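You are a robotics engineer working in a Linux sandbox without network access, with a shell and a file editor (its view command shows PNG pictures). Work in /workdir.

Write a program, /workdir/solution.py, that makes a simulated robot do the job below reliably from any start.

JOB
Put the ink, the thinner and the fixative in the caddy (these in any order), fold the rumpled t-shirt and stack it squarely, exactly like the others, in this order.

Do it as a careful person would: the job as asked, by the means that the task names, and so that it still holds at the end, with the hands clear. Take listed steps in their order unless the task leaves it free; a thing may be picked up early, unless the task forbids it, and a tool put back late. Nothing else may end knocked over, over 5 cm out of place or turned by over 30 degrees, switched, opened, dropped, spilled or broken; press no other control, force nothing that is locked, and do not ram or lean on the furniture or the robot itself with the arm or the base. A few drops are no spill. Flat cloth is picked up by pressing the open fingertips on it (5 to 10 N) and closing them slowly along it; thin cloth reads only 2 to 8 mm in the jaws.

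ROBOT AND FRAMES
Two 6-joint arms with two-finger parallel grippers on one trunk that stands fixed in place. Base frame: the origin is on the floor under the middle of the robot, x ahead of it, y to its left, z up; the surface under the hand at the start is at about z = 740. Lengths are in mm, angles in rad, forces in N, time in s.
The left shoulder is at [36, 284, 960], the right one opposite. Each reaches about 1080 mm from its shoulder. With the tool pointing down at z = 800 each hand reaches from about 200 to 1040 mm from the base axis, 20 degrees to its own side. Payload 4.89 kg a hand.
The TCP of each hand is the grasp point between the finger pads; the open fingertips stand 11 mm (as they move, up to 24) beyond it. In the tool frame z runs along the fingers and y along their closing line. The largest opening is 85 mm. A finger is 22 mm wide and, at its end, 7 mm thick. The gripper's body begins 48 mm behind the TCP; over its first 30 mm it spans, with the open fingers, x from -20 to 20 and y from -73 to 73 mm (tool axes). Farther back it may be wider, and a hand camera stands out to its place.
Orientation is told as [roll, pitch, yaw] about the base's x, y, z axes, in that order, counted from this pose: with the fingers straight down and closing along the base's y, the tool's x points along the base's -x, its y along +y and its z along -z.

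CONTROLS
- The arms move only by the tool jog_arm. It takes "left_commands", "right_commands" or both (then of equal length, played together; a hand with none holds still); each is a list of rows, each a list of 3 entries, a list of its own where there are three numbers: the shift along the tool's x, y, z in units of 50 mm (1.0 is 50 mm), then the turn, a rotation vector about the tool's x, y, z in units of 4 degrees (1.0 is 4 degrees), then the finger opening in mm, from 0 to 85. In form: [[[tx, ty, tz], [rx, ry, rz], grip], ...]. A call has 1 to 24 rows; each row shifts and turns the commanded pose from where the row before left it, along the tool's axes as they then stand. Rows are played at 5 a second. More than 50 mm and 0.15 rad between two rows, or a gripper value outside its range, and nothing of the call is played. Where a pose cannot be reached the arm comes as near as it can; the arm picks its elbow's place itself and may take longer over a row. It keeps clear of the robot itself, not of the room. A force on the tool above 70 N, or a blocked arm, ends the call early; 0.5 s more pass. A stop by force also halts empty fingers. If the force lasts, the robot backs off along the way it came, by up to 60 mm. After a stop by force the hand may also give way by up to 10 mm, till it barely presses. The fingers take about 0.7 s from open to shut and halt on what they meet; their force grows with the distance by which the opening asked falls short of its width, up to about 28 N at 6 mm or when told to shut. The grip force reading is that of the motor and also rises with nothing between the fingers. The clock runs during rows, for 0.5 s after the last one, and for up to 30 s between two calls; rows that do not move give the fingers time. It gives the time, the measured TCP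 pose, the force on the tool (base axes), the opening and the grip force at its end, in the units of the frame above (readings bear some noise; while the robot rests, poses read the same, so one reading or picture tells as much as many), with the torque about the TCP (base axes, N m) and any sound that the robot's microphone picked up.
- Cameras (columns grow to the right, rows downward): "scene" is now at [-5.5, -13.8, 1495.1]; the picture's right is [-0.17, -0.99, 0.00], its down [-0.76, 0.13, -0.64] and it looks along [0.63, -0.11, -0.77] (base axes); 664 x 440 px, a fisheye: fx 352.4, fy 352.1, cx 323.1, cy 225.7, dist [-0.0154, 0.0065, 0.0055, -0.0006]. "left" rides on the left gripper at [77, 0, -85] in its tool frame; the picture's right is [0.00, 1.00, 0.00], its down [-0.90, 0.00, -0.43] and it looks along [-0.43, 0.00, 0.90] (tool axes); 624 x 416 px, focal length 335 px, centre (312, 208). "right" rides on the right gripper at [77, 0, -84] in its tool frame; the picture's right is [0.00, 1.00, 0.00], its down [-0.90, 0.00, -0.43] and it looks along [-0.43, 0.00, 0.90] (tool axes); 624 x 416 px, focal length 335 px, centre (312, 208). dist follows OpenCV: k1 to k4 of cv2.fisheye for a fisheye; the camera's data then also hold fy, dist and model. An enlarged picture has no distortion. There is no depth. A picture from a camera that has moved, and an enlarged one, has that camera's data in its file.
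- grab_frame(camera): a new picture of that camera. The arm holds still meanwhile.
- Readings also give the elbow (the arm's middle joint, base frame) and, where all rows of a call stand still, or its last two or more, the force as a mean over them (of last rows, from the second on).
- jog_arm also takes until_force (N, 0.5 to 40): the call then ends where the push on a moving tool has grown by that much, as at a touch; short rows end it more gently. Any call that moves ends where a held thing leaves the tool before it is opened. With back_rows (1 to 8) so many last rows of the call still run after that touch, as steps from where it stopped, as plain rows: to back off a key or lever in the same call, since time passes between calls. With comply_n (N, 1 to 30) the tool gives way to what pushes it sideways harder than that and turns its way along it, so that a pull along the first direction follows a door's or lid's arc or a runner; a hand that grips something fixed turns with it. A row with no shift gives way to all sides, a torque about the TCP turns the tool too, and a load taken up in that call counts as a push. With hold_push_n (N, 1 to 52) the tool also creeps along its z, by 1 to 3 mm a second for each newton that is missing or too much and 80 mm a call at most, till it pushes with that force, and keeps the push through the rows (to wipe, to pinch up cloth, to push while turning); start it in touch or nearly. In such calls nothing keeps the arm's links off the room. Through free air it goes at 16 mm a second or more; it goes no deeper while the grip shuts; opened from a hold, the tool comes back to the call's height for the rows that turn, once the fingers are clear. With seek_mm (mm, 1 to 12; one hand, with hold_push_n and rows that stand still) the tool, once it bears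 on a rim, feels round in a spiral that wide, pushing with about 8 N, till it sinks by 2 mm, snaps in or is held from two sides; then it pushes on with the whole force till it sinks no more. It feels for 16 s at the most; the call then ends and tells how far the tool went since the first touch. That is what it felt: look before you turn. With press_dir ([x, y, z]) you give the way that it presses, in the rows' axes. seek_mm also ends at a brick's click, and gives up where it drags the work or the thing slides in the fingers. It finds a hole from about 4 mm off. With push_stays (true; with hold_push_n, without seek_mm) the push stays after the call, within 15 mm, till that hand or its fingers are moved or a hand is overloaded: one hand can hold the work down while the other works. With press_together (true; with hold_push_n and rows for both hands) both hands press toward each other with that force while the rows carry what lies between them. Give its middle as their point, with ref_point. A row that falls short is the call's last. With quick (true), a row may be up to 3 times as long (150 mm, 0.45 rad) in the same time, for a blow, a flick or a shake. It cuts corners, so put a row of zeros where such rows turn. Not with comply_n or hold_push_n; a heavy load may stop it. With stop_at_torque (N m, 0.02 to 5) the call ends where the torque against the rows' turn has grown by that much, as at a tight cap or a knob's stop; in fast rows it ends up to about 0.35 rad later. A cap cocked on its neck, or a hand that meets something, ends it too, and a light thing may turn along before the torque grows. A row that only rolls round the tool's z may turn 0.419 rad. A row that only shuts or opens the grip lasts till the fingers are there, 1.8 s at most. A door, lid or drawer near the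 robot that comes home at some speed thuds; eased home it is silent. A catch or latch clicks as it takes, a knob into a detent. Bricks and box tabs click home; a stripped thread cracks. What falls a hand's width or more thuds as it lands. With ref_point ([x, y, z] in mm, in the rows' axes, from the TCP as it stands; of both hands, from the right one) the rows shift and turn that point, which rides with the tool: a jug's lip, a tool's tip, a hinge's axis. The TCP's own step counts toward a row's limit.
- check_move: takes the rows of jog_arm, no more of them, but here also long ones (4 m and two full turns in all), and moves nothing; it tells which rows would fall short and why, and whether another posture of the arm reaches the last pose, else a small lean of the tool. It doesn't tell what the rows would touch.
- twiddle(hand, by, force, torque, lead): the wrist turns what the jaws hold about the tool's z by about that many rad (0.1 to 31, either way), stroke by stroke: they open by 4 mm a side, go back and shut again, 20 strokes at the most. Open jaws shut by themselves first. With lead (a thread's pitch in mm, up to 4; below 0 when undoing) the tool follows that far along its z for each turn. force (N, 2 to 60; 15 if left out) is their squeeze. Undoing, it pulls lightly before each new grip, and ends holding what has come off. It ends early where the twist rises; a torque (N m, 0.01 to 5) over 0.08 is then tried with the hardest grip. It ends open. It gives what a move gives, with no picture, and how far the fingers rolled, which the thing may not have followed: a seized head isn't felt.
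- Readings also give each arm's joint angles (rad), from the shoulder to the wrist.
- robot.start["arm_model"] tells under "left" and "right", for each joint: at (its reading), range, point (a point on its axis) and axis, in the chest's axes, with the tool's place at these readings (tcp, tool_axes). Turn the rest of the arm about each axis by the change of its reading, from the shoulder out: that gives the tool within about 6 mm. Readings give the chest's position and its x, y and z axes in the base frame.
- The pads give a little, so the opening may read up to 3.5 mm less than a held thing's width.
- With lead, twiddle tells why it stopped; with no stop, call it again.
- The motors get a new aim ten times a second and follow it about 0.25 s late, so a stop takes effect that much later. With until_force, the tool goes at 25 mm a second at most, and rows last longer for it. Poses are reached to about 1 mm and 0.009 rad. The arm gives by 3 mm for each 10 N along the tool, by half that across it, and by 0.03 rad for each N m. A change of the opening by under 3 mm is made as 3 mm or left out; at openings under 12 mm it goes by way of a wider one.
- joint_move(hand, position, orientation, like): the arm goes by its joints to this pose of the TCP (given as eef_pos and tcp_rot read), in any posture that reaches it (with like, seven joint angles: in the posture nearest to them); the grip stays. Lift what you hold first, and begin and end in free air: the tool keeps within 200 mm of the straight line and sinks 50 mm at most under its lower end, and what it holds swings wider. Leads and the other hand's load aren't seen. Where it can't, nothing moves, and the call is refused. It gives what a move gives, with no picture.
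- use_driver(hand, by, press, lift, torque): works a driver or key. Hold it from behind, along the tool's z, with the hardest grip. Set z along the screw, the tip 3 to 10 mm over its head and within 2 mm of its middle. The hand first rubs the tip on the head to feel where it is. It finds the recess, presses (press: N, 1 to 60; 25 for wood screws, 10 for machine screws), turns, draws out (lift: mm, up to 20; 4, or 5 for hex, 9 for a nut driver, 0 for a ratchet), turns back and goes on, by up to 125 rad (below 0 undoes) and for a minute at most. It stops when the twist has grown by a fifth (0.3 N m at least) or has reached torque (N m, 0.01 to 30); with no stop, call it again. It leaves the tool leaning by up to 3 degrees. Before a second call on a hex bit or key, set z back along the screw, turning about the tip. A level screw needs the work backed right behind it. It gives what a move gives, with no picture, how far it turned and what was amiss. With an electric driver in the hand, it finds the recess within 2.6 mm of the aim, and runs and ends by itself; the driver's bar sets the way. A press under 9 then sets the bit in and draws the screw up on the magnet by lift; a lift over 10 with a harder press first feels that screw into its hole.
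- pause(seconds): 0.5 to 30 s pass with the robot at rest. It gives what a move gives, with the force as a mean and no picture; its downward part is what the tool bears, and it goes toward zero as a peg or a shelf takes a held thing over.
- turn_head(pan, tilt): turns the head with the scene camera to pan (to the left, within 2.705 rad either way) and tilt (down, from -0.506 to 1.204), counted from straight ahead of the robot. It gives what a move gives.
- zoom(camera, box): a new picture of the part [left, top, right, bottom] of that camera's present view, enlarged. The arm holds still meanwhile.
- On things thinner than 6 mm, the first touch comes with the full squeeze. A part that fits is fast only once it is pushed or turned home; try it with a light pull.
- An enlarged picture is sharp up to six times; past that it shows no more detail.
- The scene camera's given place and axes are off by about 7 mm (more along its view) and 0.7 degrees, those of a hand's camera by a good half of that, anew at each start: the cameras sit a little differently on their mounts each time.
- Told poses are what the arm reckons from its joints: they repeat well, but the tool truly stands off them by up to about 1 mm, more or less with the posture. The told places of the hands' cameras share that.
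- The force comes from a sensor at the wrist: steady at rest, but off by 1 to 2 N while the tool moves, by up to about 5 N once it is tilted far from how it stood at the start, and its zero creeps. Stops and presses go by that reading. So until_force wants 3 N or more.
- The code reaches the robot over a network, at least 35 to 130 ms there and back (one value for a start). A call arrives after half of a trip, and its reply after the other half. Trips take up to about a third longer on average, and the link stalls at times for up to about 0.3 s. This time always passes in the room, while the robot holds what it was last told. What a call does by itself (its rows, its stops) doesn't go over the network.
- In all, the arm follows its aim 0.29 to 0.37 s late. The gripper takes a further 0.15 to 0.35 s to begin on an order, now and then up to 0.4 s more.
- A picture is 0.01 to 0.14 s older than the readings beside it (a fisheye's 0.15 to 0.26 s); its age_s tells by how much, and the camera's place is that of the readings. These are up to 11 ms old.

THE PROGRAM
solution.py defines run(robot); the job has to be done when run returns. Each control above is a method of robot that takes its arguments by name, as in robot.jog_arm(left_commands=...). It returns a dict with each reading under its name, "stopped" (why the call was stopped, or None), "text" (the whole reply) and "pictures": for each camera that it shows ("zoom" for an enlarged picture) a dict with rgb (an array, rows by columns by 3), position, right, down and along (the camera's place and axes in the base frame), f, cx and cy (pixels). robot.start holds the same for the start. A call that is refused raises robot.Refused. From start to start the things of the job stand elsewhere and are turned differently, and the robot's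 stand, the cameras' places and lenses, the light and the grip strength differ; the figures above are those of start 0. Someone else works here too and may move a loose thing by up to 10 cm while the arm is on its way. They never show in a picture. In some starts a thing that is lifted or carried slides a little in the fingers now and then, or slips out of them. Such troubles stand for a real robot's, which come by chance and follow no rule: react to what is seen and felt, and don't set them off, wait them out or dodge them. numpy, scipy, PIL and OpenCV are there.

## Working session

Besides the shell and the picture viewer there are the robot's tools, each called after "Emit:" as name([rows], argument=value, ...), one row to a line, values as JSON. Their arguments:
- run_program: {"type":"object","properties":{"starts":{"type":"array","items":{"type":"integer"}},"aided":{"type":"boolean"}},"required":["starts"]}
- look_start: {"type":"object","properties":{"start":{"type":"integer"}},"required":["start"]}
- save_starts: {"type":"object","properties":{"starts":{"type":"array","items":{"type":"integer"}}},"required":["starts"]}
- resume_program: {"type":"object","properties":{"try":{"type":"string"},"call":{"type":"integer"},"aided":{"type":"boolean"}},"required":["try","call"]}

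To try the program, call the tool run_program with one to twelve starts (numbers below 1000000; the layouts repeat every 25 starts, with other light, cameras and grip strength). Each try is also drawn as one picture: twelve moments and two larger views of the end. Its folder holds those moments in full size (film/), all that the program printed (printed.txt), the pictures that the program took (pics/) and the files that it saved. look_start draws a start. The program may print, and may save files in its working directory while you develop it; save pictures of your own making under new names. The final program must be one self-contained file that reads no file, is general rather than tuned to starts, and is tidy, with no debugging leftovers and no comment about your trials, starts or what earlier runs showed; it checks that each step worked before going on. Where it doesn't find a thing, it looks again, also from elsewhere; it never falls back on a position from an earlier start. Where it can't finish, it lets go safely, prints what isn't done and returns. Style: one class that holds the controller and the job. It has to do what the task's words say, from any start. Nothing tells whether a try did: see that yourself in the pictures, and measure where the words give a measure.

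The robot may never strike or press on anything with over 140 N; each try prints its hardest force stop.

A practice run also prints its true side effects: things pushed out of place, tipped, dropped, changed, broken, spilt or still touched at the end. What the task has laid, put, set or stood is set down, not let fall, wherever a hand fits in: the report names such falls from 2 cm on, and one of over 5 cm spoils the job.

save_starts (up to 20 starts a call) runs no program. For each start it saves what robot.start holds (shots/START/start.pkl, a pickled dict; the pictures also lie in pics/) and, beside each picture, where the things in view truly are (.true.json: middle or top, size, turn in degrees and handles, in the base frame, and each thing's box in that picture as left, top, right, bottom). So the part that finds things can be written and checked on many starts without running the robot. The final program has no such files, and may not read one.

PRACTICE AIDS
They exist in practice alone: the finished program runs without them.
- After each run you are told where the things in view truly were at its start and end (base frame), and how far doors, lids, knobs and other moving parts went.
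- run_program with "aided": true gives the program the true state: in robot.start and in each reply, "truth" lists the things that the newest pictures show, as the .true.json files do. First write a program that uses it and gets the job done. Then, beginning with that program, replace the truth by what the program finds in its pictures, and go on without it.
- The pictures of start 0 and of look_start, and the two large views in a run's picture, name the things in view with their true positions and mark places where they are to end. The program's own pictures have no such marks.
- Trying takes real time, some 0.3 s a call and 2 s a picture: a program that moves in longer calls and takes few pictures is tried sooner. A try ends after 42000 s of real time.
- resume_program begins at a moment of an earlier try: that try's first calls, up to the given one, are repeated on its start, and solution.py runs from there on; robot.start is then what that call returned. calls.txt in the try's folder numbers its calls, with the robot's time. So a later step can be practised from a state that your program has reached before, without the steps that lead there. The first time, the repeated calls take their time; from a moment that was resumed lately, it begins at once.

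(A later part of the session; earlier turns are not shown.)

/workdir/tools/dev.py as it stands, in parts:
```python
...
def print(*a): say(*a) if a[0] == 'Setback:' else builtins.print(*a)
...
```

```bash
cd /workdir && cat src/2_vision.py
```

```text
    # ---------------------------------------------------------------- seeing

    @staticmethod
    def project(picture, points):
        """Columns and rows at which points show in a picture, and their depth."""
        rays = np.asarray(points, np.float32) - np.float32(picture["position"])
        x, y, depth = (rays @ np.float32(picture[axis]) for axis in ("right", "down", "along"))
        if picture.get("model") == "fisheye":
            off_axis = np.maximum(np.hypot(x, y), 1e-3)
            angle = np.arctan2(off_axis, depth)
            scale = angle * np.polyval([*picture["dist"][::-1], 1], angle ** 2) / off_axis
        else:
            scale = 1 / np.maximum(depth, 1)
        columns = picture["cx"] + picture["f"] * x * scale
        rows = picture["cy"] + picture.get("fy", picture["f"]) * y * scale
        return np.float32(columns), np.float32(rows), depth

    def picture(self, camera):
        """A new picture, white-balanced, with a mask of where no arm or held thing is in the way."""
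        picture = dict(self.robot.grab_frame(camera=camera)["pictures"][camera])
        free = np.ones(picture["rgb"].shape[:2], np.uint8)
        if camera in SIDE:
            free[185 if self.opening[camera] == 0 else 232:] = 0
        for hand in SIDE.keys() - {camera}:
            balls = self.body(hand, self.where(hand))[30:]
            for column, row, depth, radius in zip(*self.project(picture, balls[:, :3]), balls[:, 3]):
                if depth > 100:
                    cv2.circle(free, (int(column), int(row)), int(picture["f"] * (radius + 12) / depth), 0, -1)
        rgb = np.float32(picture["rgb"])
        samples = rgb[free > 0][::5] + 1
        picture["rgb"] = rgb / np.median(samples / samples.mean(1, keepdims=True), axis=0)
        picture["free"] = free
        return picture

    def top_view(self, pictures, z, without=()):
        """The plane at height z on GRID: in each cell the darkest sight of it, which sheds glare and parallax."""
        view, seen = np.zeros(GRID.shape[:2] + (3,), np.float32), np.zeros(GRID.shape[:2], bool)
        for picture in pictures:
            free = picture["free"].copy()
            for frame, (half_length, half_width), top in (self.boxes[name] for name in without):
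                corners = [[*place(frame, a * (half_length + 8), b * (half_width + 8)), height]
                           for a in (-1, 1) for b in (-1, 1) for height in (TABLE, top)]
                columns, rows, depth = self.project(picture, corners)
                if depth.min() > 20:
                    cv2.fillConvexPoly(free, cv2.convexHull(np.int32(np.stack([columns, rows], 1))), 0)
            columns, rows, _ = self.project(picture, np.dstack([GRID, np.full(seen.shape, z)]))
            rgb = cv2.remap(picture["rgb"], columns, rows, cv2.INTER_LINEAR, borderMode=cv2.BORDER_REPLICATE)
            shown = cv2.remap(free, columns, rows, cv2.INTER_NEAREST) > 0
            taken = shown & (~seen | (rgb.max(2) < view.max(2)))
            view[taken] = rgb[taken]
            seen |= shown
        return view, seen

    def overview(self, pan=-0.05):
        """A picture from the head, with the arms drawn back."""
        self.travel({})
        self.state = self.robot.turn_head(pan=pan, tilt=0.9)
        return [self.picture("scene")]

    def survey(self, centre, height, offsets, hand=None):
        """Pictures from a hand's camera at a height over the table, at offsets across the arm's direction."""
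        hand = hand or min(SIDE, key=lambda hand: length(centre - BASE[hand]))
        outward = unit(centre - BASE[hand])
        across = -SIDE[hand] * left_of(outward)
        centre = BASE[hand] + outward * np.clip(length(centre - BASE[hand]), 330, 940)
        opening = 60 if self.opening[hand] else 0
        pictures = []
        for offset in offsets:
            pose = self.pose(centre + across * (offset + 77), TABLE + height - 109, bearing(across), opening)
            pose[:2] -= max(50 - self.wall_room(self.body(hand, self.fit(hand, pose))), 0) * self.table[1]
            self.travel({hand: pose})
            pictures.append(self.picture(hand))
        return pictures

    @staticmethod
    def coloured(view, hues, saturation=0.55):
        hue, purity, value = cv2.split(cv2.cvtColor(cv2.GaussianBlur(view, (0, 0), 0.7), cv2.COLOR_RGB2HSV))
        return ((hue - hues[0]) % 360 <= hues[1] - hues[0]) & (purity > saturation) & (purity * value > 18)

    @staticmethod
    def patches(mask, least_area, join=0):
        """The mask's connected parts, largest first; parts closer than join count as one."""
        size = int(join / CELL) + 1
        labels, count = ndimage.label(cv2.dilate(np.uint8(mask), np.ones((size, size))))
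        areas = np.bincount(labels[mask], minlength=count + 1) * CELL ** 2
        return [mask & (labels == label) for label in np.argsort(-areas) if areas[label] >= least_area]

    @staticmethod
    def rectangle(points):
        """Centre and long axis, and half sizes, of the smallest rectangle around the points."""
        centre, sizes, angle = cv2.minAreaRect(np.float32(points))
        return (np.array(centre), way(angle + 90 * (sizes[1] > sizes[0]))), np.sort(sizes)[::-1] / 2

    @staticmethod
    def morph(mask, operation, size):
        disc = cv2.getStructuringElement(cv2.MORPH_ELLIPSE, (int(size / CELL) | 1,) * 2)
        return cv2.morphologyEx(np.uint8(mask), operation, disc) > 0

    def white(self, view, seen):
        """Where white cloth shows in one picture: what is parted from the smooth table by an edge, and is lighter."""
        def filled(image, known):
            return image[tuple(ndimage.distance_transform_edt(~known, return_distances=False, return_indices=True))]

        value = np.log(cv2.GaussianBlur(filled(view.max(2), seen), (0, 0), 0.7) + 8)
        soft = cv2.GaussianBlur(value, (0, 0), 0.9)
        smooth = cv2.morphologyEx(soft - cv2.GaussianBlur(soft, (0, 0), 3), cv2.MORPH_GRADIENT, np.ones((5, 5))) < 0.06
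        parts = self.patches(self.morph(seen & smooth, cv2.MORPH_OPEN, 10), 3000)
        if not parts:
            return seen
        contrasts = []
        for part in parts:
            ring = seen & self.morph(part, cv2.MORPH_DILATE, 50) & ~self.morph(part, cv2.MORPH_DILATE, 24)
            contrasts.append(np.percentile((soft - filled(soft, part))[ring], [25, 75]) if ring.any() else (0, 0))
        darker, lighter = np.transpose(contrasts)
        bare = np.any(np.array(parts)[(lighter >= min(0.25, lighter.max())) | (darker > -0.08)], axis=0)
        lift = value - cv2.GaussianBlur(filled(soft, bare), (0, 0), 6)
        seeds = np.int32(bare)
        seeds[~self.morph(bare, cv2.MORPH_DILATE, 18) & (lift > 0.1) & ~self.coloured(view, (0, 360), 0.2)] = 2
        grey = np.uint8(np.clip((value - 3) * 98, 0, 255))
        mask = self.morph(seen & (cv2.watershed(cv2.merge([grey] * 3), seeds) != 1), cv2.MORPH_OPEN, 12)
        return ndimage.binary_fill_holes(self.morph(mask, cv2.MORPH_CLOSE, 16))

    def find_print(self, view, seen):
        """The frame of a shirt's print, a sun over a sea: its axis points to the collar."""
        sun, sea = (seen & self.coloured(view, hues, 0.3) for hues in ((320, 385), (208, 250)))
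        both = np.minimum(*(cv2.blur(np.float32(part), (55, 55)) for part in (sun, sea))) * (55 * CELL) ** 2
        if both.max() < 1300:
            return None
        centre = GRID[both > 0.9 * both.max()].mean(0)
        near = length(GRID - centre) < 85
        sun, sea = (GRID[self.patches(part & near, 0, join=6)[0]] for part in (sun, sea))
        return (sun.mean(0) + sea.mean(0)) / 2, unit(sun.mean(0) - sea.mean(0))

    def find_pile(self, pictures, z):
        """The pile's frame (its axis points to the collar), its half sizes and the middle of its print."""
        view, seen = self.top_view(pictures, z)
        motif = self.find_print(view, seen)
        if motif is None:
            return None
        value, distance = cv2.GaussianBlur(view.max(2), (0, 0), 0.8), length(GRID - motif[0])
        cloth, around = (np.median(value[seen & (distance > a) & (distance < b)]) for a, b in ((60, 85), (150, 220)))
        white = seen & (distance < 260) & ((value > 0.4 * cloth + 0.6 * around) | (distance < 70))
        white = cv2.morphologyEx(np.uint8(ndimage.binary_fill_holes(white)), cv2.MORPH_OPEN, np.ones((5, 5))) > 0
        points = next((GRID[part] for part in self.patches(white, 20000) if part[distance < 10].any()), None)
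        if points is None:
            return None
        axis = self.rectangle(points)[0][1]
        axis = way(bearing(motif[1]) + wrap(bearing(axis) - bearing(motif[1]), 90))
        low, high = np.percentile(local((motif[0], axis), points), [0.5, 99.5], axis=1)
        return (place((motif[0], axis), *(low + high) / 2), axis), (high - low) / 2, motif[0]

    @staticmethod
    def profile(image, frame, stations, lanes):
        """An image on GRID, read at stations along a frame (rows) and lanes across it (columns)."""
        points = place(frame, stations[:, None, None], lanes[:, None])
        return ndimage.map_coordinates(image, np.moveaxis((points - GRID[0, 0]) / CELL, -1, 0), order=1)

    def find_table(self, pictures):
        """The table's frame, from the corner beside the pile where two wood-coloured edges meet, toward the wall."""
        view, seen = self.top_view(pictures, TABLE)
        warmth = (view[..., 0] - view[..., 2]) / (view.max(2) + 10) * seen
        (centre, axis), half, _ = self.boxes["pile"]

        def edge(inward, turns, inset, lanes):
            stations = np.arange(-inset - 170, -inset + 15, CELL)
            frames = [(centre, way(bearing(inward) + turn)) for turn in turns]
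            lines = np.array([self.profile(warmth, frame, stations, lanes).mean(1) for frame in frames])
            lines -= ndimage.median_filter(lines, (1, 15))
            turn, station = np.unravel_index(lines.argmax(), lines.shape)
            return frames[turn][1], stations[station]

        back, front = edge(axis, np.arange(-20, 20.1, 0.5), half[0], np.arange(-50, 500, 5.0))
        leftward, right = edge(left_of(back), np.arange(-3, 3.1, 0.25), half[1], np.arange(-600, 100, 5.0))
        self.table = centre + front * back + right * leftward, -left_of(leftward)

    def on_table(self):
        along, across = local(self.table, GRID)
        return (along > 6) & (along < TABLE_DEPTH - 20) & (across > 8) & (across < 1150)

    def find_caddy(self, pictures):
        """The boxes of the caddy and of the row of bottles that it is to hold, or None."""
        view, seen = self.top_view(pictures, TABLE + 30)
        blue = self.morph(seen & self.on_table() & self.coloured(view, CADDY_HUES, 0.38), cv2.MORPH_OPEN, 4)
        for part in self.patches(blue, 1200, join=40):
            frame, half = self.rectangle(GRID[part])
            if 62 < half[0] < 110 and 25 < half[1] < 70:
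                return {"caddy": (frame, np.array([81.0, 39.0]), TABLE + 40),
                        "bottles": (frame, np.array([74.0, 22.0]), TABLE + 80)}
        return None

    def find_bottles(self, pictures, stowed=False):
        """For each bottle outside the caddy, or in it: its frame (toward the cap, if it lies) and its half length."""
        view, seen = self.top_view(pictures, TABLE + 38)
        free = seen & self.on_table() & (self.off_box(self.boxes["pile"], GRID) > -25)
        found = {}
        for name, hues in BOTTLE_HUES.items():
            specks, _ = ndimage.label(free & self.coloured(view, hues, 0.36), np.ones((3, 3)))
            sizes = np.bincount(specks.ravel()) * CELL ** 2
            vivid, shapes = self.coloured(view, hues, 0.5), []
            for part in self.patches((specks > 0) & (sizes[specks] > 40), 100, join=24):
                (centre, axis), half = self.rectangle(GRID[part])
                inside = self.off_box(self.boxes["caddy"], centre) < -4
                if 7 < half[1] < 26 and half[0] < 50 and vivid[part].sum() > 3 and inside == stowed:
                    shapes.append(((centre, axis if (GRID[part].mean(0) - centre) @ axis > 0 else -axis), half[0]))
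            if shapes:
                found[name] = min(shapes, key=lambda shape: length(shape[0][0] - self.boxes["caddy"][0][0]))
        return found

    def find_cloth(self, pictures, z):
        """Takes the largest white thing beside the pile for the shirt; tells whether all of it was in sight."""
        votes, sights = np.zeros((2,) + GRID.shape[:2], int)
        for picture in pictures:
            view, seen = self.top_view([picture], z, without=self.boxes)
            seen &= self.on_table()
            if seen.any():
                window = ndimage.find_objects(np.uint8(seen))[0]
                votes[window] += seen[window] & self.white(view[window], seen[window])
                sights += seen
        parts = self.patches(self.morph(ndimage.binary_fill_holes(2 * votes > sights), cv2.MORPH_OPEN, 8), 5000)
        if not parts:
            self.cloth_centre = None
            return False
        self.take_cloth(parts[0])
        view, seen = self.top_view(pictures, z)
        inside = self.morph(parts[0], cv2.MORPH_ERODE, 10)
        self.print_area = (inside & self.coloured(view, (208, 420), 0.35)).sum() * CELL ** 2
        return (self.morph(parts[0], cv2.MORPH_DILATE, 10) & ~seen).sum() < 20

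    def take_cloth(self, mask):
        contour = max(cv2.findContours(np.uint8(mask), cv2.RETR_EXTERNAL, cv2.CHAIN_APPROX_NONE)[0], key=len)[:, 0]
        self.outline = GRID[contour[:, 1], contour[:, 0]]
        self.cloth = GRID[mask]
        self.cloth_tree = cKDTree(self.cloth)
        self.cloth_centre = self.cloth.mean(0)

    def on_cloth(self, points):
        return self.cloth_tree.query(points, distance_upper_bound=CELL)[0] < CELL
```

```bash
cd /workdir && cat src/3_bottles.py
```

```text
    def find_things(self, first_pan=0):
        """Finds the pile, the table's edges and the caddy from the head; gives the pictures that show them."""
        for pan in np.roll(PANS, -first_pan):
            pictures = self.overview(float(pan))
            if self.table is None:
                pile = self.find_pile(pictures, TABLE + 35)
                if pile is None:
                    continue
                self.boxes["pile"] = pile[0], pile[1] + 8, TABLE + 45
                self.find_table(pictures)
            caddy = self.find_caddy(pictures)
            if caddy is not None:
                self.boxes.update(caddy)
                return pictures
        raise RuntimeError("the pile or the caddy is not in sight")

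    def measure_pile(self):
        """Measures the pile from above."""
        for _ in range(2):
            pictures = self.survey(self.boxes["pile"][0][0], 450, NARROW)
            pile = self.find_pile(pictures, TABLE + 37)
            if pile is not None:
                self.pile = pile
                self.boxes["pile"] = pile[0], pile[1] + 8, TABLE + 45
                self.find_table(pictures)
                return
            self.table = None
            self.find_things()
        raise RuntimeError("the pile is not in sight")

    # ---------------------------------------------------------------- the bottles

    def measure_caddy(self, hand=None):
        """Measures the caddy from above; gives the places of the bottles in it."""
        for _ in range(3):
            guess = self.boxes["caddy"][0][0]
            pictures = self.survey(guess, 420, (-90,), hand)
            caddy = self.find_caddy(pictures)
            if caddy is None:
                self.find_things()
                continue
            self.boxes.update(caddy)
            if length(self.boxes["caddy"][0][0] - guess) < 45:
                return {name: frame[0] for name, (frame, _) in self.find_bottles(pictures, stowed=True).items()}
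        raise RuntimeError("the caddy is not in sight")

    def search_bottles(self):
        """Looks over the table from above, for bottles that are hidden from the head."""
        found = {}
        for along, across in itertools.product((250, 550), (220, 520)):
            for picture in self.survey(place(self.table, along, across), 450, (-250, -50)):
                found.update(self.find_bottles([picture]))
        return found

    def stow_bottles(self):
        """Puts the bottles in the caddy one by one, until all are seen in it."""
        failures = 0
        for attempt in range(12):
            try:
                found = self.find_bottles(self.find_things(attempt // 4))
                stowed = self.measure_caddy()
                if len(stowed) == len(BOTTLE_HUES):
                    return
                if not found.keys() - stowed.keys():
                    found = self.search_bottles()
                loose = {name: frame[0] for name, (frame, _) in found.items() if name not in stowed}
                if loose:
                    caddy = self.boxes["caddy"][0][0]
                    name = sorted(loose, key=lambda name: length(loose[name] - caddy))[failures % len(loose)]
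                    self.stow(name, loose.pop(name), list(loose.values()), list(stowed.values()))
            except self.setbacks as setback:
                self.recover(setback)
                failures += 1
        raise RuntimeError("a bottle stays outside")

    def free_slot(self, stowed, start):
        """A free place in the caddy, the one farthest from where the bottle comes from."""
        slots = [place(self.boxes["caddy"][0], along) for along in (-50, 0, 50)]
        return max(slots, key=lambda slot: min([38] + [length(slot - other) for other in stowed])
                   + 0.001 * length(slot - start))

    def stow(self, name, point, loose, stowed):
        slot = self.free_slot(stowed, point)
        hand = min(SIDE, key=lambda hand: max(length(point - BASE[hand]), length(slot - BASE[hand])))
        for _ in range(3):
            found = self.find_bottles(self.survey(point, 300, (-30,), hand))
            if name not in found:
                raise RuntimeError(f"the {name} is not where it was seen")
            (centre, axis), half_length = found.pop(name)
            shift, point = length(centre - point), centre
            if shift < 30:
                break
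        others = loose + stowed + [frame[0] for frame, _ in found.values()]
        if half_length > 21.5:
            return self.stand_up(hand, (point, axis), others)
        caddy_yaw = bearing(self.boxes["caddy"][0][1])

        def finger_room(yaw):
            fingers = point + np.outer([-50, -32, 32, 50], left_of(way(yaw)))
            return min(30, self.off_box(self.boxes["pile"], fingers).min() + 5,
                       *(length(fingers - other).min() - 25 for other in others))

        yaw = max(caddy_yaw + np.arange(-90, 90, 15), key=lambda yaw: finger_room(yaw) - 0.02 * abs(yaw - caddy_yaw))
        plan = [self.pose(point, BOTTLE_GRIP, yaw, 60), self.pose(slot, BOTTLE_GRIP + 4, caddy_yaw, 60)]
        grip = self.fit(hand, self.best_tracks([{hand: plan}])[hand][0])
        self.grip_bottle(hand, grip)

        way_there = np.linspace(point, slot, 40)
        clear = self.off_box(self.boxes["pile"], way_there).min() > 15 and all(
            length(way_there - other).min() > 42 for other in others)
        for _ in range(3):
            if self.set_down(hand, grip, slot, 48 if clear else 92):
                return
            stowed = [other for key, other in self.measure_caddy(hand).items() if key != name]
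            slot, clear = self.free_slot(stowed, point), False
        raise RuntimeError(f"the {name} doesn't go into the caddy")

    def grip_bottle(self, hand, grip):
        self.travel({hand: self.backed(grip)})
        self.move({hand: [grip - np.append(54 * self.axes(grip)[:, 2], np.zeros(4))]})
        self.move({hand: [grip]}, until_force=6)
        if self.where(hand)[2] > grip[2] + 5:
            raise RuntimeError("the fingers met something on their way down")
        self.fingers([hand], 0)
        if not 26 < self.width(hand) < 34:
            self.fingers([hand], 60)
            raise RuntimeError("the bottle is not in the fingers")

    def set_down(self, hand, grip, slot, lift):
        """Carries the held bottle upright to a place in the caddy and stands it there; False if it is blocked."""
        turn = wrap(bearing(self.boxes["caddy"][0][1]) - grip[5], 180)
        goal = self.pose(slot, grip[2] + lift, grip[5] + turn, 0, length(grip[3:5]) * way(bearing(grip[3:5]) + turn))
        if abs(self.fit(hand, goal)[5] - goal[5]) > 15:
            turn -= 180 * np.sign(turn)
            goal[3:6] = *-goal[3:5], grip[5] + turn
        now = self.where(hand)
        if not self.move({hand: [self.altered(now, z=max(now[2], goal[2])), goal]}, step=35) or self.width(hand) < 10:
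            raise RuntimeError("the bottle slipped out")
        self.move({hand: [self.altered(goal, z=grip[2] + 48)]})
        self.move({hand: [self.altered(goal, z=grip[2] + 2)]}, until_force=4)
        if self.where(hand)[2] > grip[2] + 25 and self.width(hand) > 10:
            return False
        self.let_go([hand], 44)
        return True

    def stand_up(self, hand, frame, others):
        """Tips a lying bottle upright, the fingers leaning toward its foot, or lays it where there is room for that."""
        def tipping(middle, yaw):
            plan = [self.pose(middle - 6 * way(yaw), TABLE + 10, yaw, 56, -48 * way(yaw)),
                    self.pose(middle + 5 * way(yaw), TABLE + 31, yaw, 0, 42 * way(yaw))]
            tracks, room = self.choose([{hand: plan}])
            for pose in tracks[hand]:
                reached = self.fit(hand, pose)
                room = min(room, self.gap(self.body(hand, reached), standing), 20 - length(reached[3:5] - pose[3:5]),
                           20 - 2 * abs(wrap(reached[5] - yaw, 180)))
            return tracks[hand], room

        def merit(spot, turn):
            room = min(self.room_at(spot) + 10, length(taken - spot).min(), 70)
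            return 2 * min(tipping(spot, yaw + turn)[1], 12) + room - 0.05 * length(spot - middle)

        standing = np.array([[*other, TABLE + 50, 20] for other in (*others, self.boxes["caddy"][0][0])])
        middle, yaw = place(frame, 10), bearing(frame[1])
        (grip, goal), room = tipping(middle, yaw)
        if room < 3:
            self.find_cloth(self.overview(), TABLE)
            taken = standing[:, :2] if self.cloth_centre is None else np.vstack([standing[:, :2], self.cloth])
            spots = middle + np.concatenate([radius * way(np.arange(0, 360, 45.0)) for radius in (60, 140)])
            spot, turn = max(itertools.product(spots, range(-90, 91, 45)), key=lambda choice: merit(*choice))
            plan = [self.pose(middle, TABLE + 10, yaw, 46), self.pose(spot, TABLE + 9, yaw + turn, 0)]
            grip, goal = self.choose([{hand: plan}])[0][hand]
        self.grip_bottle(hand, self.fit(hand, grip))
        height = TABLE + (95 if length(goal[:2] - grip[:2]) > 100 else 52)
        self.move({hand: [self.altered(pose, z, 0) for pose, z in ((grip, height), (goal, height), (goal, TABLE + 50))]})
        self.move({hand: [goal]}, until_force=4)
        self.let_go([hand], 56)
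```

View /workdir/view/f18.png

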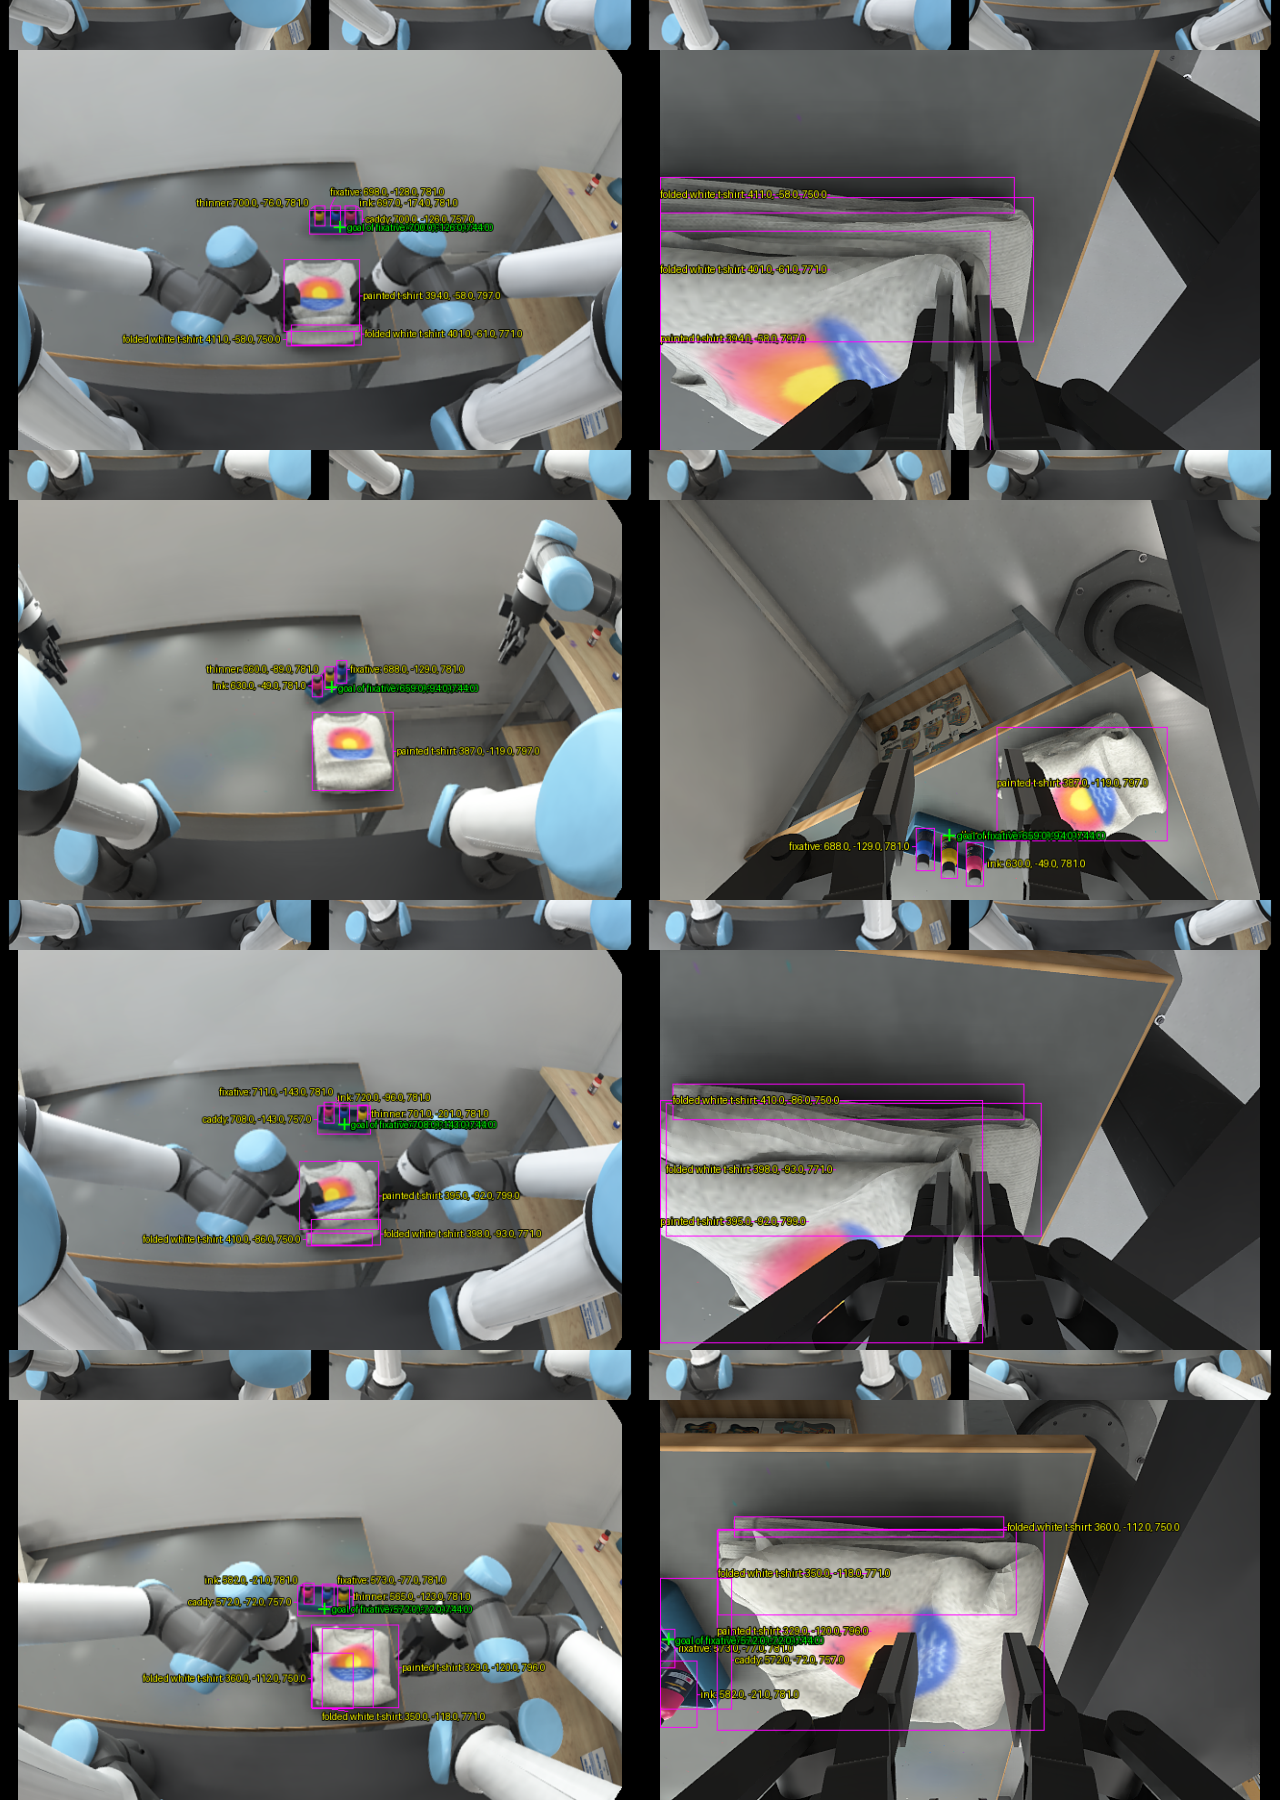

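```bash
cd /workdir && cat tools/final.py; ls -d runs/01[3-8]_* | tr '\n' ' '; python3 - <<'E'
import re,glob,numpy as np
for d in sorted(glob.glob('runs/01[2-8]_start*')):
    L=open(d+'/log.txt').read().split('\n')
    idx=[i for i,l in enumerate(L) if ' stack/carry' in l]
    if not idx: continue
    ec=[l for l in L if l.startswith('   end_corners')][-1]
    end=float(re.findall(r'-?\d+\.?\d*',ec)[-1])
    pl=[l for l in L[:idx[-1]] if l.startswith('   pile')][-1]
    p=[float(x) for x in re.findall(r'-?\d+\.?\d*',pl.replace('float64',''))]
    c=np.array(p[1:3]); a=np.radians(p[3]); ax=np.array([np.cos(a),np.sin(a)]); lf=np.array([-ax[1],ax[0]])
    last=L[idx[-1]]; h=[np.array([float(x) for x in m.split()[:2]]) for m in re.findall(r'\| [lr] \[([^\]]*)\]',last)]
    w=re.findall(r'w(\d+\.\d)',last)
    hm=(h[0]+h[1])/2
    nk=[l for l in L[idx[-1]:] if "'neck'" in l]
    if not nk: continue
    n=np.array([float(x) for x in re.search(r"'neck': \[([^\]]*)\]",nk[0]).group(1).split(',')])
    ce=np.array([float(x) for x in re.search(r"'centre': \[([^\]]*)\]",nk[0]).group(1).split(',')])
    sz=re.search(r"'size': \[([^\]]*)\]",nk[0]); tz=re.search(r"'top_z': (\d+)",nk[0]).group(1)
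    sf=[l.split()[-1][:4] for l in L if l.startswith('   stack_fault')]
    print(d[5:],'end %.0f hands %.0f %.0f neck %.0f %.0f z%.0f  D %.0f  centre %.0f %.0f'%(end,(hm-c)@ax,(hm-c)@lf,(n[:2]-c)@ax,(n[:2]-c)@lf,n[2],(n[:2]-hm)@ax-end,(ce[:2]-c)@ax,(ce[:2]-c)@lf),w,sz and sz.group(1),tz,sf)
E
```

```text
"""final.py PRE starts : truth of the stacked shirt in the pile's true frame"""
import sys,ast; exec(open('/workdir/tools/vt.py').read())
pre=sys.argv[1]
for st in sys.argv[2:]:
    run=f'{pre}_start{st}'; last=None
    for l in open(f'/workdir/runs/{run}/log.txt'):
        if 'own_corners' in l: last=ast.literal_eval(l[l.index('{'):])
    T=truth(int(st)%25); o=T.get('folded white t-shirt')
    if o: fr=np.array(o['centre'][:2]),way(o['yaw']+90)
    else: fr=setup(run)[0].pile[0]
    f=lambda p:'(%4.0f %4.0f %3.0f)'%(*local(fr,np.array(p[:2],float)),p[2]-740)
    print(st,'centre',f(last['centre']) if 'centre' in last else '','neck',f(last['neck']),'hem',*map(f,last['own_corners'][:2]),'cuffs',*map(f,last['own_corners'][2:]),'top',last['top_z']-740)
runs/013_start75 runs/013_start76 runs/013_start78 runs/013_start79 runs/013_start81 runs/013_start82 runs/014_start100 runs/014_start101 runs/014_start105 runs/014_start106 runs/014_start107 runs/014_start110 runs/014_start111 runs/014_start113 runs/014_start118 runs/014_start121 runs/014_start122 runs/014_start123 runs/015_start125 runs/015_start126 runs/015_start127 runs/015_start128 runs/015_start130 runs/015_start131 runs/015_start132 runs/015_start134 runs/015_start138 runs/015_start141 runs/015_start145 runs/015_start148 runs/016_start150 runs/016_start152 runs/016_start155 runs/016_start157 runs/016_start160 runs/016_start161 runs/016_start163 runs/016_start166 runs/016_start168 runs/016_start171 runs/016_start172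 runs/016_start173 runs/017_start177 runs/017_start179 runs/017_start180 runs/017_start182 runs/017_start184 runs/017_start186 runs/017_start189 runs/017_start193 runs/017_start194 runs/017_start196 runs/017_start198 runs/017_start199 runs/018_start200 runs/018_start201 runs/018_start203 runs/018_start205 runs/018_start206 runs/018_start208 runs/018_start210 runs/018_start212 runs/018_start215 runs/018_start217 runs/018_start219 runs/018_start221 Traceback (most recent call last):
  File "<stdin>", line 3, in <module>
FileNotFoundError: [Errno 2] No such file or directory: 'runs/012_start76/log.txt'
```

```bash
cd /workdir && cat > tools/landing.py <<'E'
import re,glob,os,numpy as np
for d in sorted(glob.glob('runs/01[0-9]_start*')):
    if not os.path.exists(d+'/log.txt'): continue
    L=open(d+'/log.txt').read().split('\n')
    idx=[i for i,l in enumerate(L) if ' stack/carry' in l]
    if not idx: continue
    try:
        ec=[l for l in L[:idx[-1]] if l.startswith('   end_corners')][-1]
        end=float(re.findall(r'-?\d+\.?\d*',ec)[-1])
        pl=[l for l in L[:idx[-1]] if l.startswith('   pile')][-1]
        p=[float(x) for x in re.findall(r'-?\d+\.?\d*',pl.replace('float64',''))]
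        c=np.array(p[1:3]); a=np.radians(p[3]); ax=np.array([np.cos(a),np.sin(a)]); lf=np.array([-ax[1],ax[0]])
        last=L[idx[-1]]; h=[np.array([float(x) for x in m.split()[:2]]) for m in re.findall(r'\| [lr] \[([^\]]*)\]',last)]
        w=re.findall(r'w(\d+\.\d)',last)
        hm=(h[0]+h[1])/2
        nk=[l for l in L[idx[-1]:] if "'neck'" in l]
        if not nk: continue
        n=np.array([float(x) for x in re.search(r"'neck': \[([^\]]*)\]",nk[0]).group(1).split(',')])
        ce=np.array([float(x) for x in re.search(r"'centre': \[([^\]]*)\]",nk[0]).group(1).split(',')])
        sz=re.search(r"'size': \[([^\]]*)\]",nk[0]); tz=re.search(r"'top_z': (\d+)",nk[0]).group(1)
        sf=[l.split()[-1][:4] for l in L if l.startswith('   stack_fault')]
        print(d[5:],'end %.0f hands %.0f %.0f neck %.0f %.0f z%.0f  D %.0f  centre %.0f %.0f'%(end,(hm-c)@ax,(hm-c)@lf,(n[:2]-c)@ax,(n[:2]-c)@lf,n[2],(n[:2]-hm)@ax-end,(ce[:2]-c)@ax,(ce[:2]-c)@lf),w,sz and sz.group(1),tz,sf)
    except Exception as e: print(d,'?',e)
E
python3 tools/landing.py; for s in 201 215 210; do grep -E "end_corners|  pile |demand" runs/018_start$s/log.txt | tail -7; grep "stack/carry" runs/018_start$s/log.txt | tail -1; done
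```

```text
runs/011_start78 ? 'NoneType' object has no attribute 'group'
runs/011_start79 ? 'NoneType' object has no attribute 'group'
runs/011_start81 ? 'NoneType' object has no attribute 'group'
runs/011_start82 ? 'NoneType' object has no attribute 'group'
runs/011_start84 ? 'NoneType' object has no attribute 'group'
runs/011_start85 ? 'NoneType' object has no attribute 'group'
runs/011_start88 ? 'NoneType' object has no attribute 'group'
runs/011_start91 ? 'NoneType' object has no attribute 'group'
runs/011_start97 ? 'NoneType' object has no attribute 'group'
014_start100 end 211 hands -58 1 neck 116 -3 z781  D -37  centre 1 -2 ['7.2', '7.2'] None 822 ['14.6']
014_start101 end 226 hands -67 -0 neck 111 3 z783  D -48  centre -14 3 ['7.2', '6.0'] None 827 ['13.5']
014_start105 end 221 hands -64 -1 neck 109 -49 z783  D -48  centre -3 -10 ['5.5', '7.0'] None 823 ['22.0']
014_start106 end 217 hands -62 0 neck 109 10 z783  D -45  centre -10 5 ['8.0', '8.0'] None 820 ['16.8']
014_start107 end 220 hands -64 0 neck 114 7 z783  D -41  centre -2 0 ['7.6', '6.4'] None 818 ['19.5']
014_start110 end 216 hands -61 -1 neck 114 -10 z783  D -42  centre -3 -1 ['6.8', '7.6'] None 830 ['21.6']
014_start111 end 218 hands -63 0 neck 97 1 z783  D -58  centre -18 -1 ['8.8', '8.2'] None 823 ['11.5']
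014_start113 end 223 hands -66 1 neck 124 -8 z772  D -33  centre 1 -1 ['6.4', '8.0'] None 822 ['29.0']
014_start122 end 232 hands -69 -1 neck 121 7 z761  D -42  centre 2 5 ['5.6', '6.1'] None 824 ['35.5']
016_start150 end 218 hands -72 -2 neck 80 -4 z783  D -66  centre -35 -7 ['6.8', '8.0'] None 839 ['22.2']
016_start155 end 208 hands -65 -2 neck 89 11 z786  D -53  centre -19 -1 ['7.6', '8.4'] None 823 ['11.4']
016_start157 end 224 hands -74 -1 neck 93 9 z783  D -57  centre -24 3 ['6.6', '7.7'] None 829 ['17.6']
016_start161 end 224 hands -74 -1 neck 95 -3 z783  D -55  centre -22 1 ['7.6', '7.6'] None 823 ['20.9']
016_start166 end 222 hands 163 -0 neck 11 450 z752  D -374  centre 38 548 ['0.5', '6.5'] None 794 []
016_start168 end 215 hands -69 -0 neck 100 1 z783  D -46  centre -18 0 ['7.0', '8.0'] None 820 ['9.02']
016_start172 end 221 hands -72 -2 neck 86 13 z783  D -64  centre -28 5 ['7.5', '7.5'] None 817 ['19.9']
018_start203 end 217 hands -67 -0 neck 93 8 z793  D -57  centre -15 8 ['6.8', '8.1'] None 826 ['19.4']
018_start205 end 228 hands -71 -0 neck 86 0 z790  D -71  centre -19 0 ['7.2', '4.5'] None 829 ['6.33']
018_start208 end 224 hands -70 -1 neck 108 -10 z783  D -46  centre -10 -3 ['6.9', '8.0'] None 822 ['7.73']
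018_start212 end 221 hands -67 -1 neck 92 4 z787  D -62  centre -17 -3 ['6.5', '7.2'] None 823 ['8.46']
018_start219 end 220 hands -68 1 neck 94 15 z788  D -57  centre -12 9 ['5.0', '7.2'] None 830 ['21.3']
018_start221 end 206 hands -60 0 neck 81 -1 z808  D -65  centre -22 2 ['6.1', '6.1'] None 832 ['8.72']
   demand the sides aren't folded straight 107 121.0
   demand the collar is off the middle 4 22
   end_corners ({'left': ([777.5, 310.5]), 'right': ([748.9, 161.9])}, (435.4566210259469))
   demand the packet is not as long as the pile 6 22
   demand the hem isn't folded straight 105 118.0
   end_corners ({'left': ([575.8, 345.4]), 'right': ([539.2, 192.6])}, (214.88563107005703))
   pile 777.0 (array([ 350., -115.]), np.float64(-0.0), array([212., 174.]))
159 t=317.4 r=9338 stack/carry n13  | l [285 -37 807   0 -18 -90] F[0.5 1.3 0.6] w7.7 g18 | r [ 284 -193  809    0   18   90] F[ 0.2  0.6 -0.4] w9.1 g23   
   demand the sides aren't folded straight 95 121.0
   demand the collar is off the middle 8 22
   end_corners ({'left': ([788.4, 257.5]), 'right': ([743.3, 124.6])}, (422.5493771423161))
   demand the packet is not as long as the pile 1 22
   demand the hem isn't folded straight 100 118.0
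   end_corners ({'left': ([612.6, 317.7]), 'right': ([562.1, 181.1])}, (220.66828653885935))
   pile 777.0 (array([400.2, -95.7]), np.float64(5.5), array([202.1, 171. ]))
159 t=294.7 r=9534 stack/carry n13  | l [325 -30 808   2 -18 -85] F[ 1.8 -0.3  0.2] w6.5 g26 | r [ 339 -176  808   -2   18   96] F[ 0.1 -0.4 -0.1] w7.2 g22   
   demand the sides aren't folded straight 94 121.0
   demand the collar is off the middle 4 22
   end_corners ({'left': ([798.9, 295.1]), 'right': ([767.5, 173.2])}, (428.02287014428026))
   demand the packet is not as long as the pile 4 22
   demand the hem isn't folded straight 93 118.0
   end_corners ({'left': ([612.4, 353.7]), 'right': ([580.1, 221.7])}, (224.44990020700914))
   pile 777.0 (array([397., -58.]), np.float64(0.0), array([210., 176.]))
172 t=323.6 r=9634 stack/carry n13  | l [327  11 807   0 -18 -90] F[-0.8 -1.2  0.8] w6.7 g29 | r [ 326 -125  809    0   18   90] F[1.8 0.1 0.3] w7.2 g25   
```

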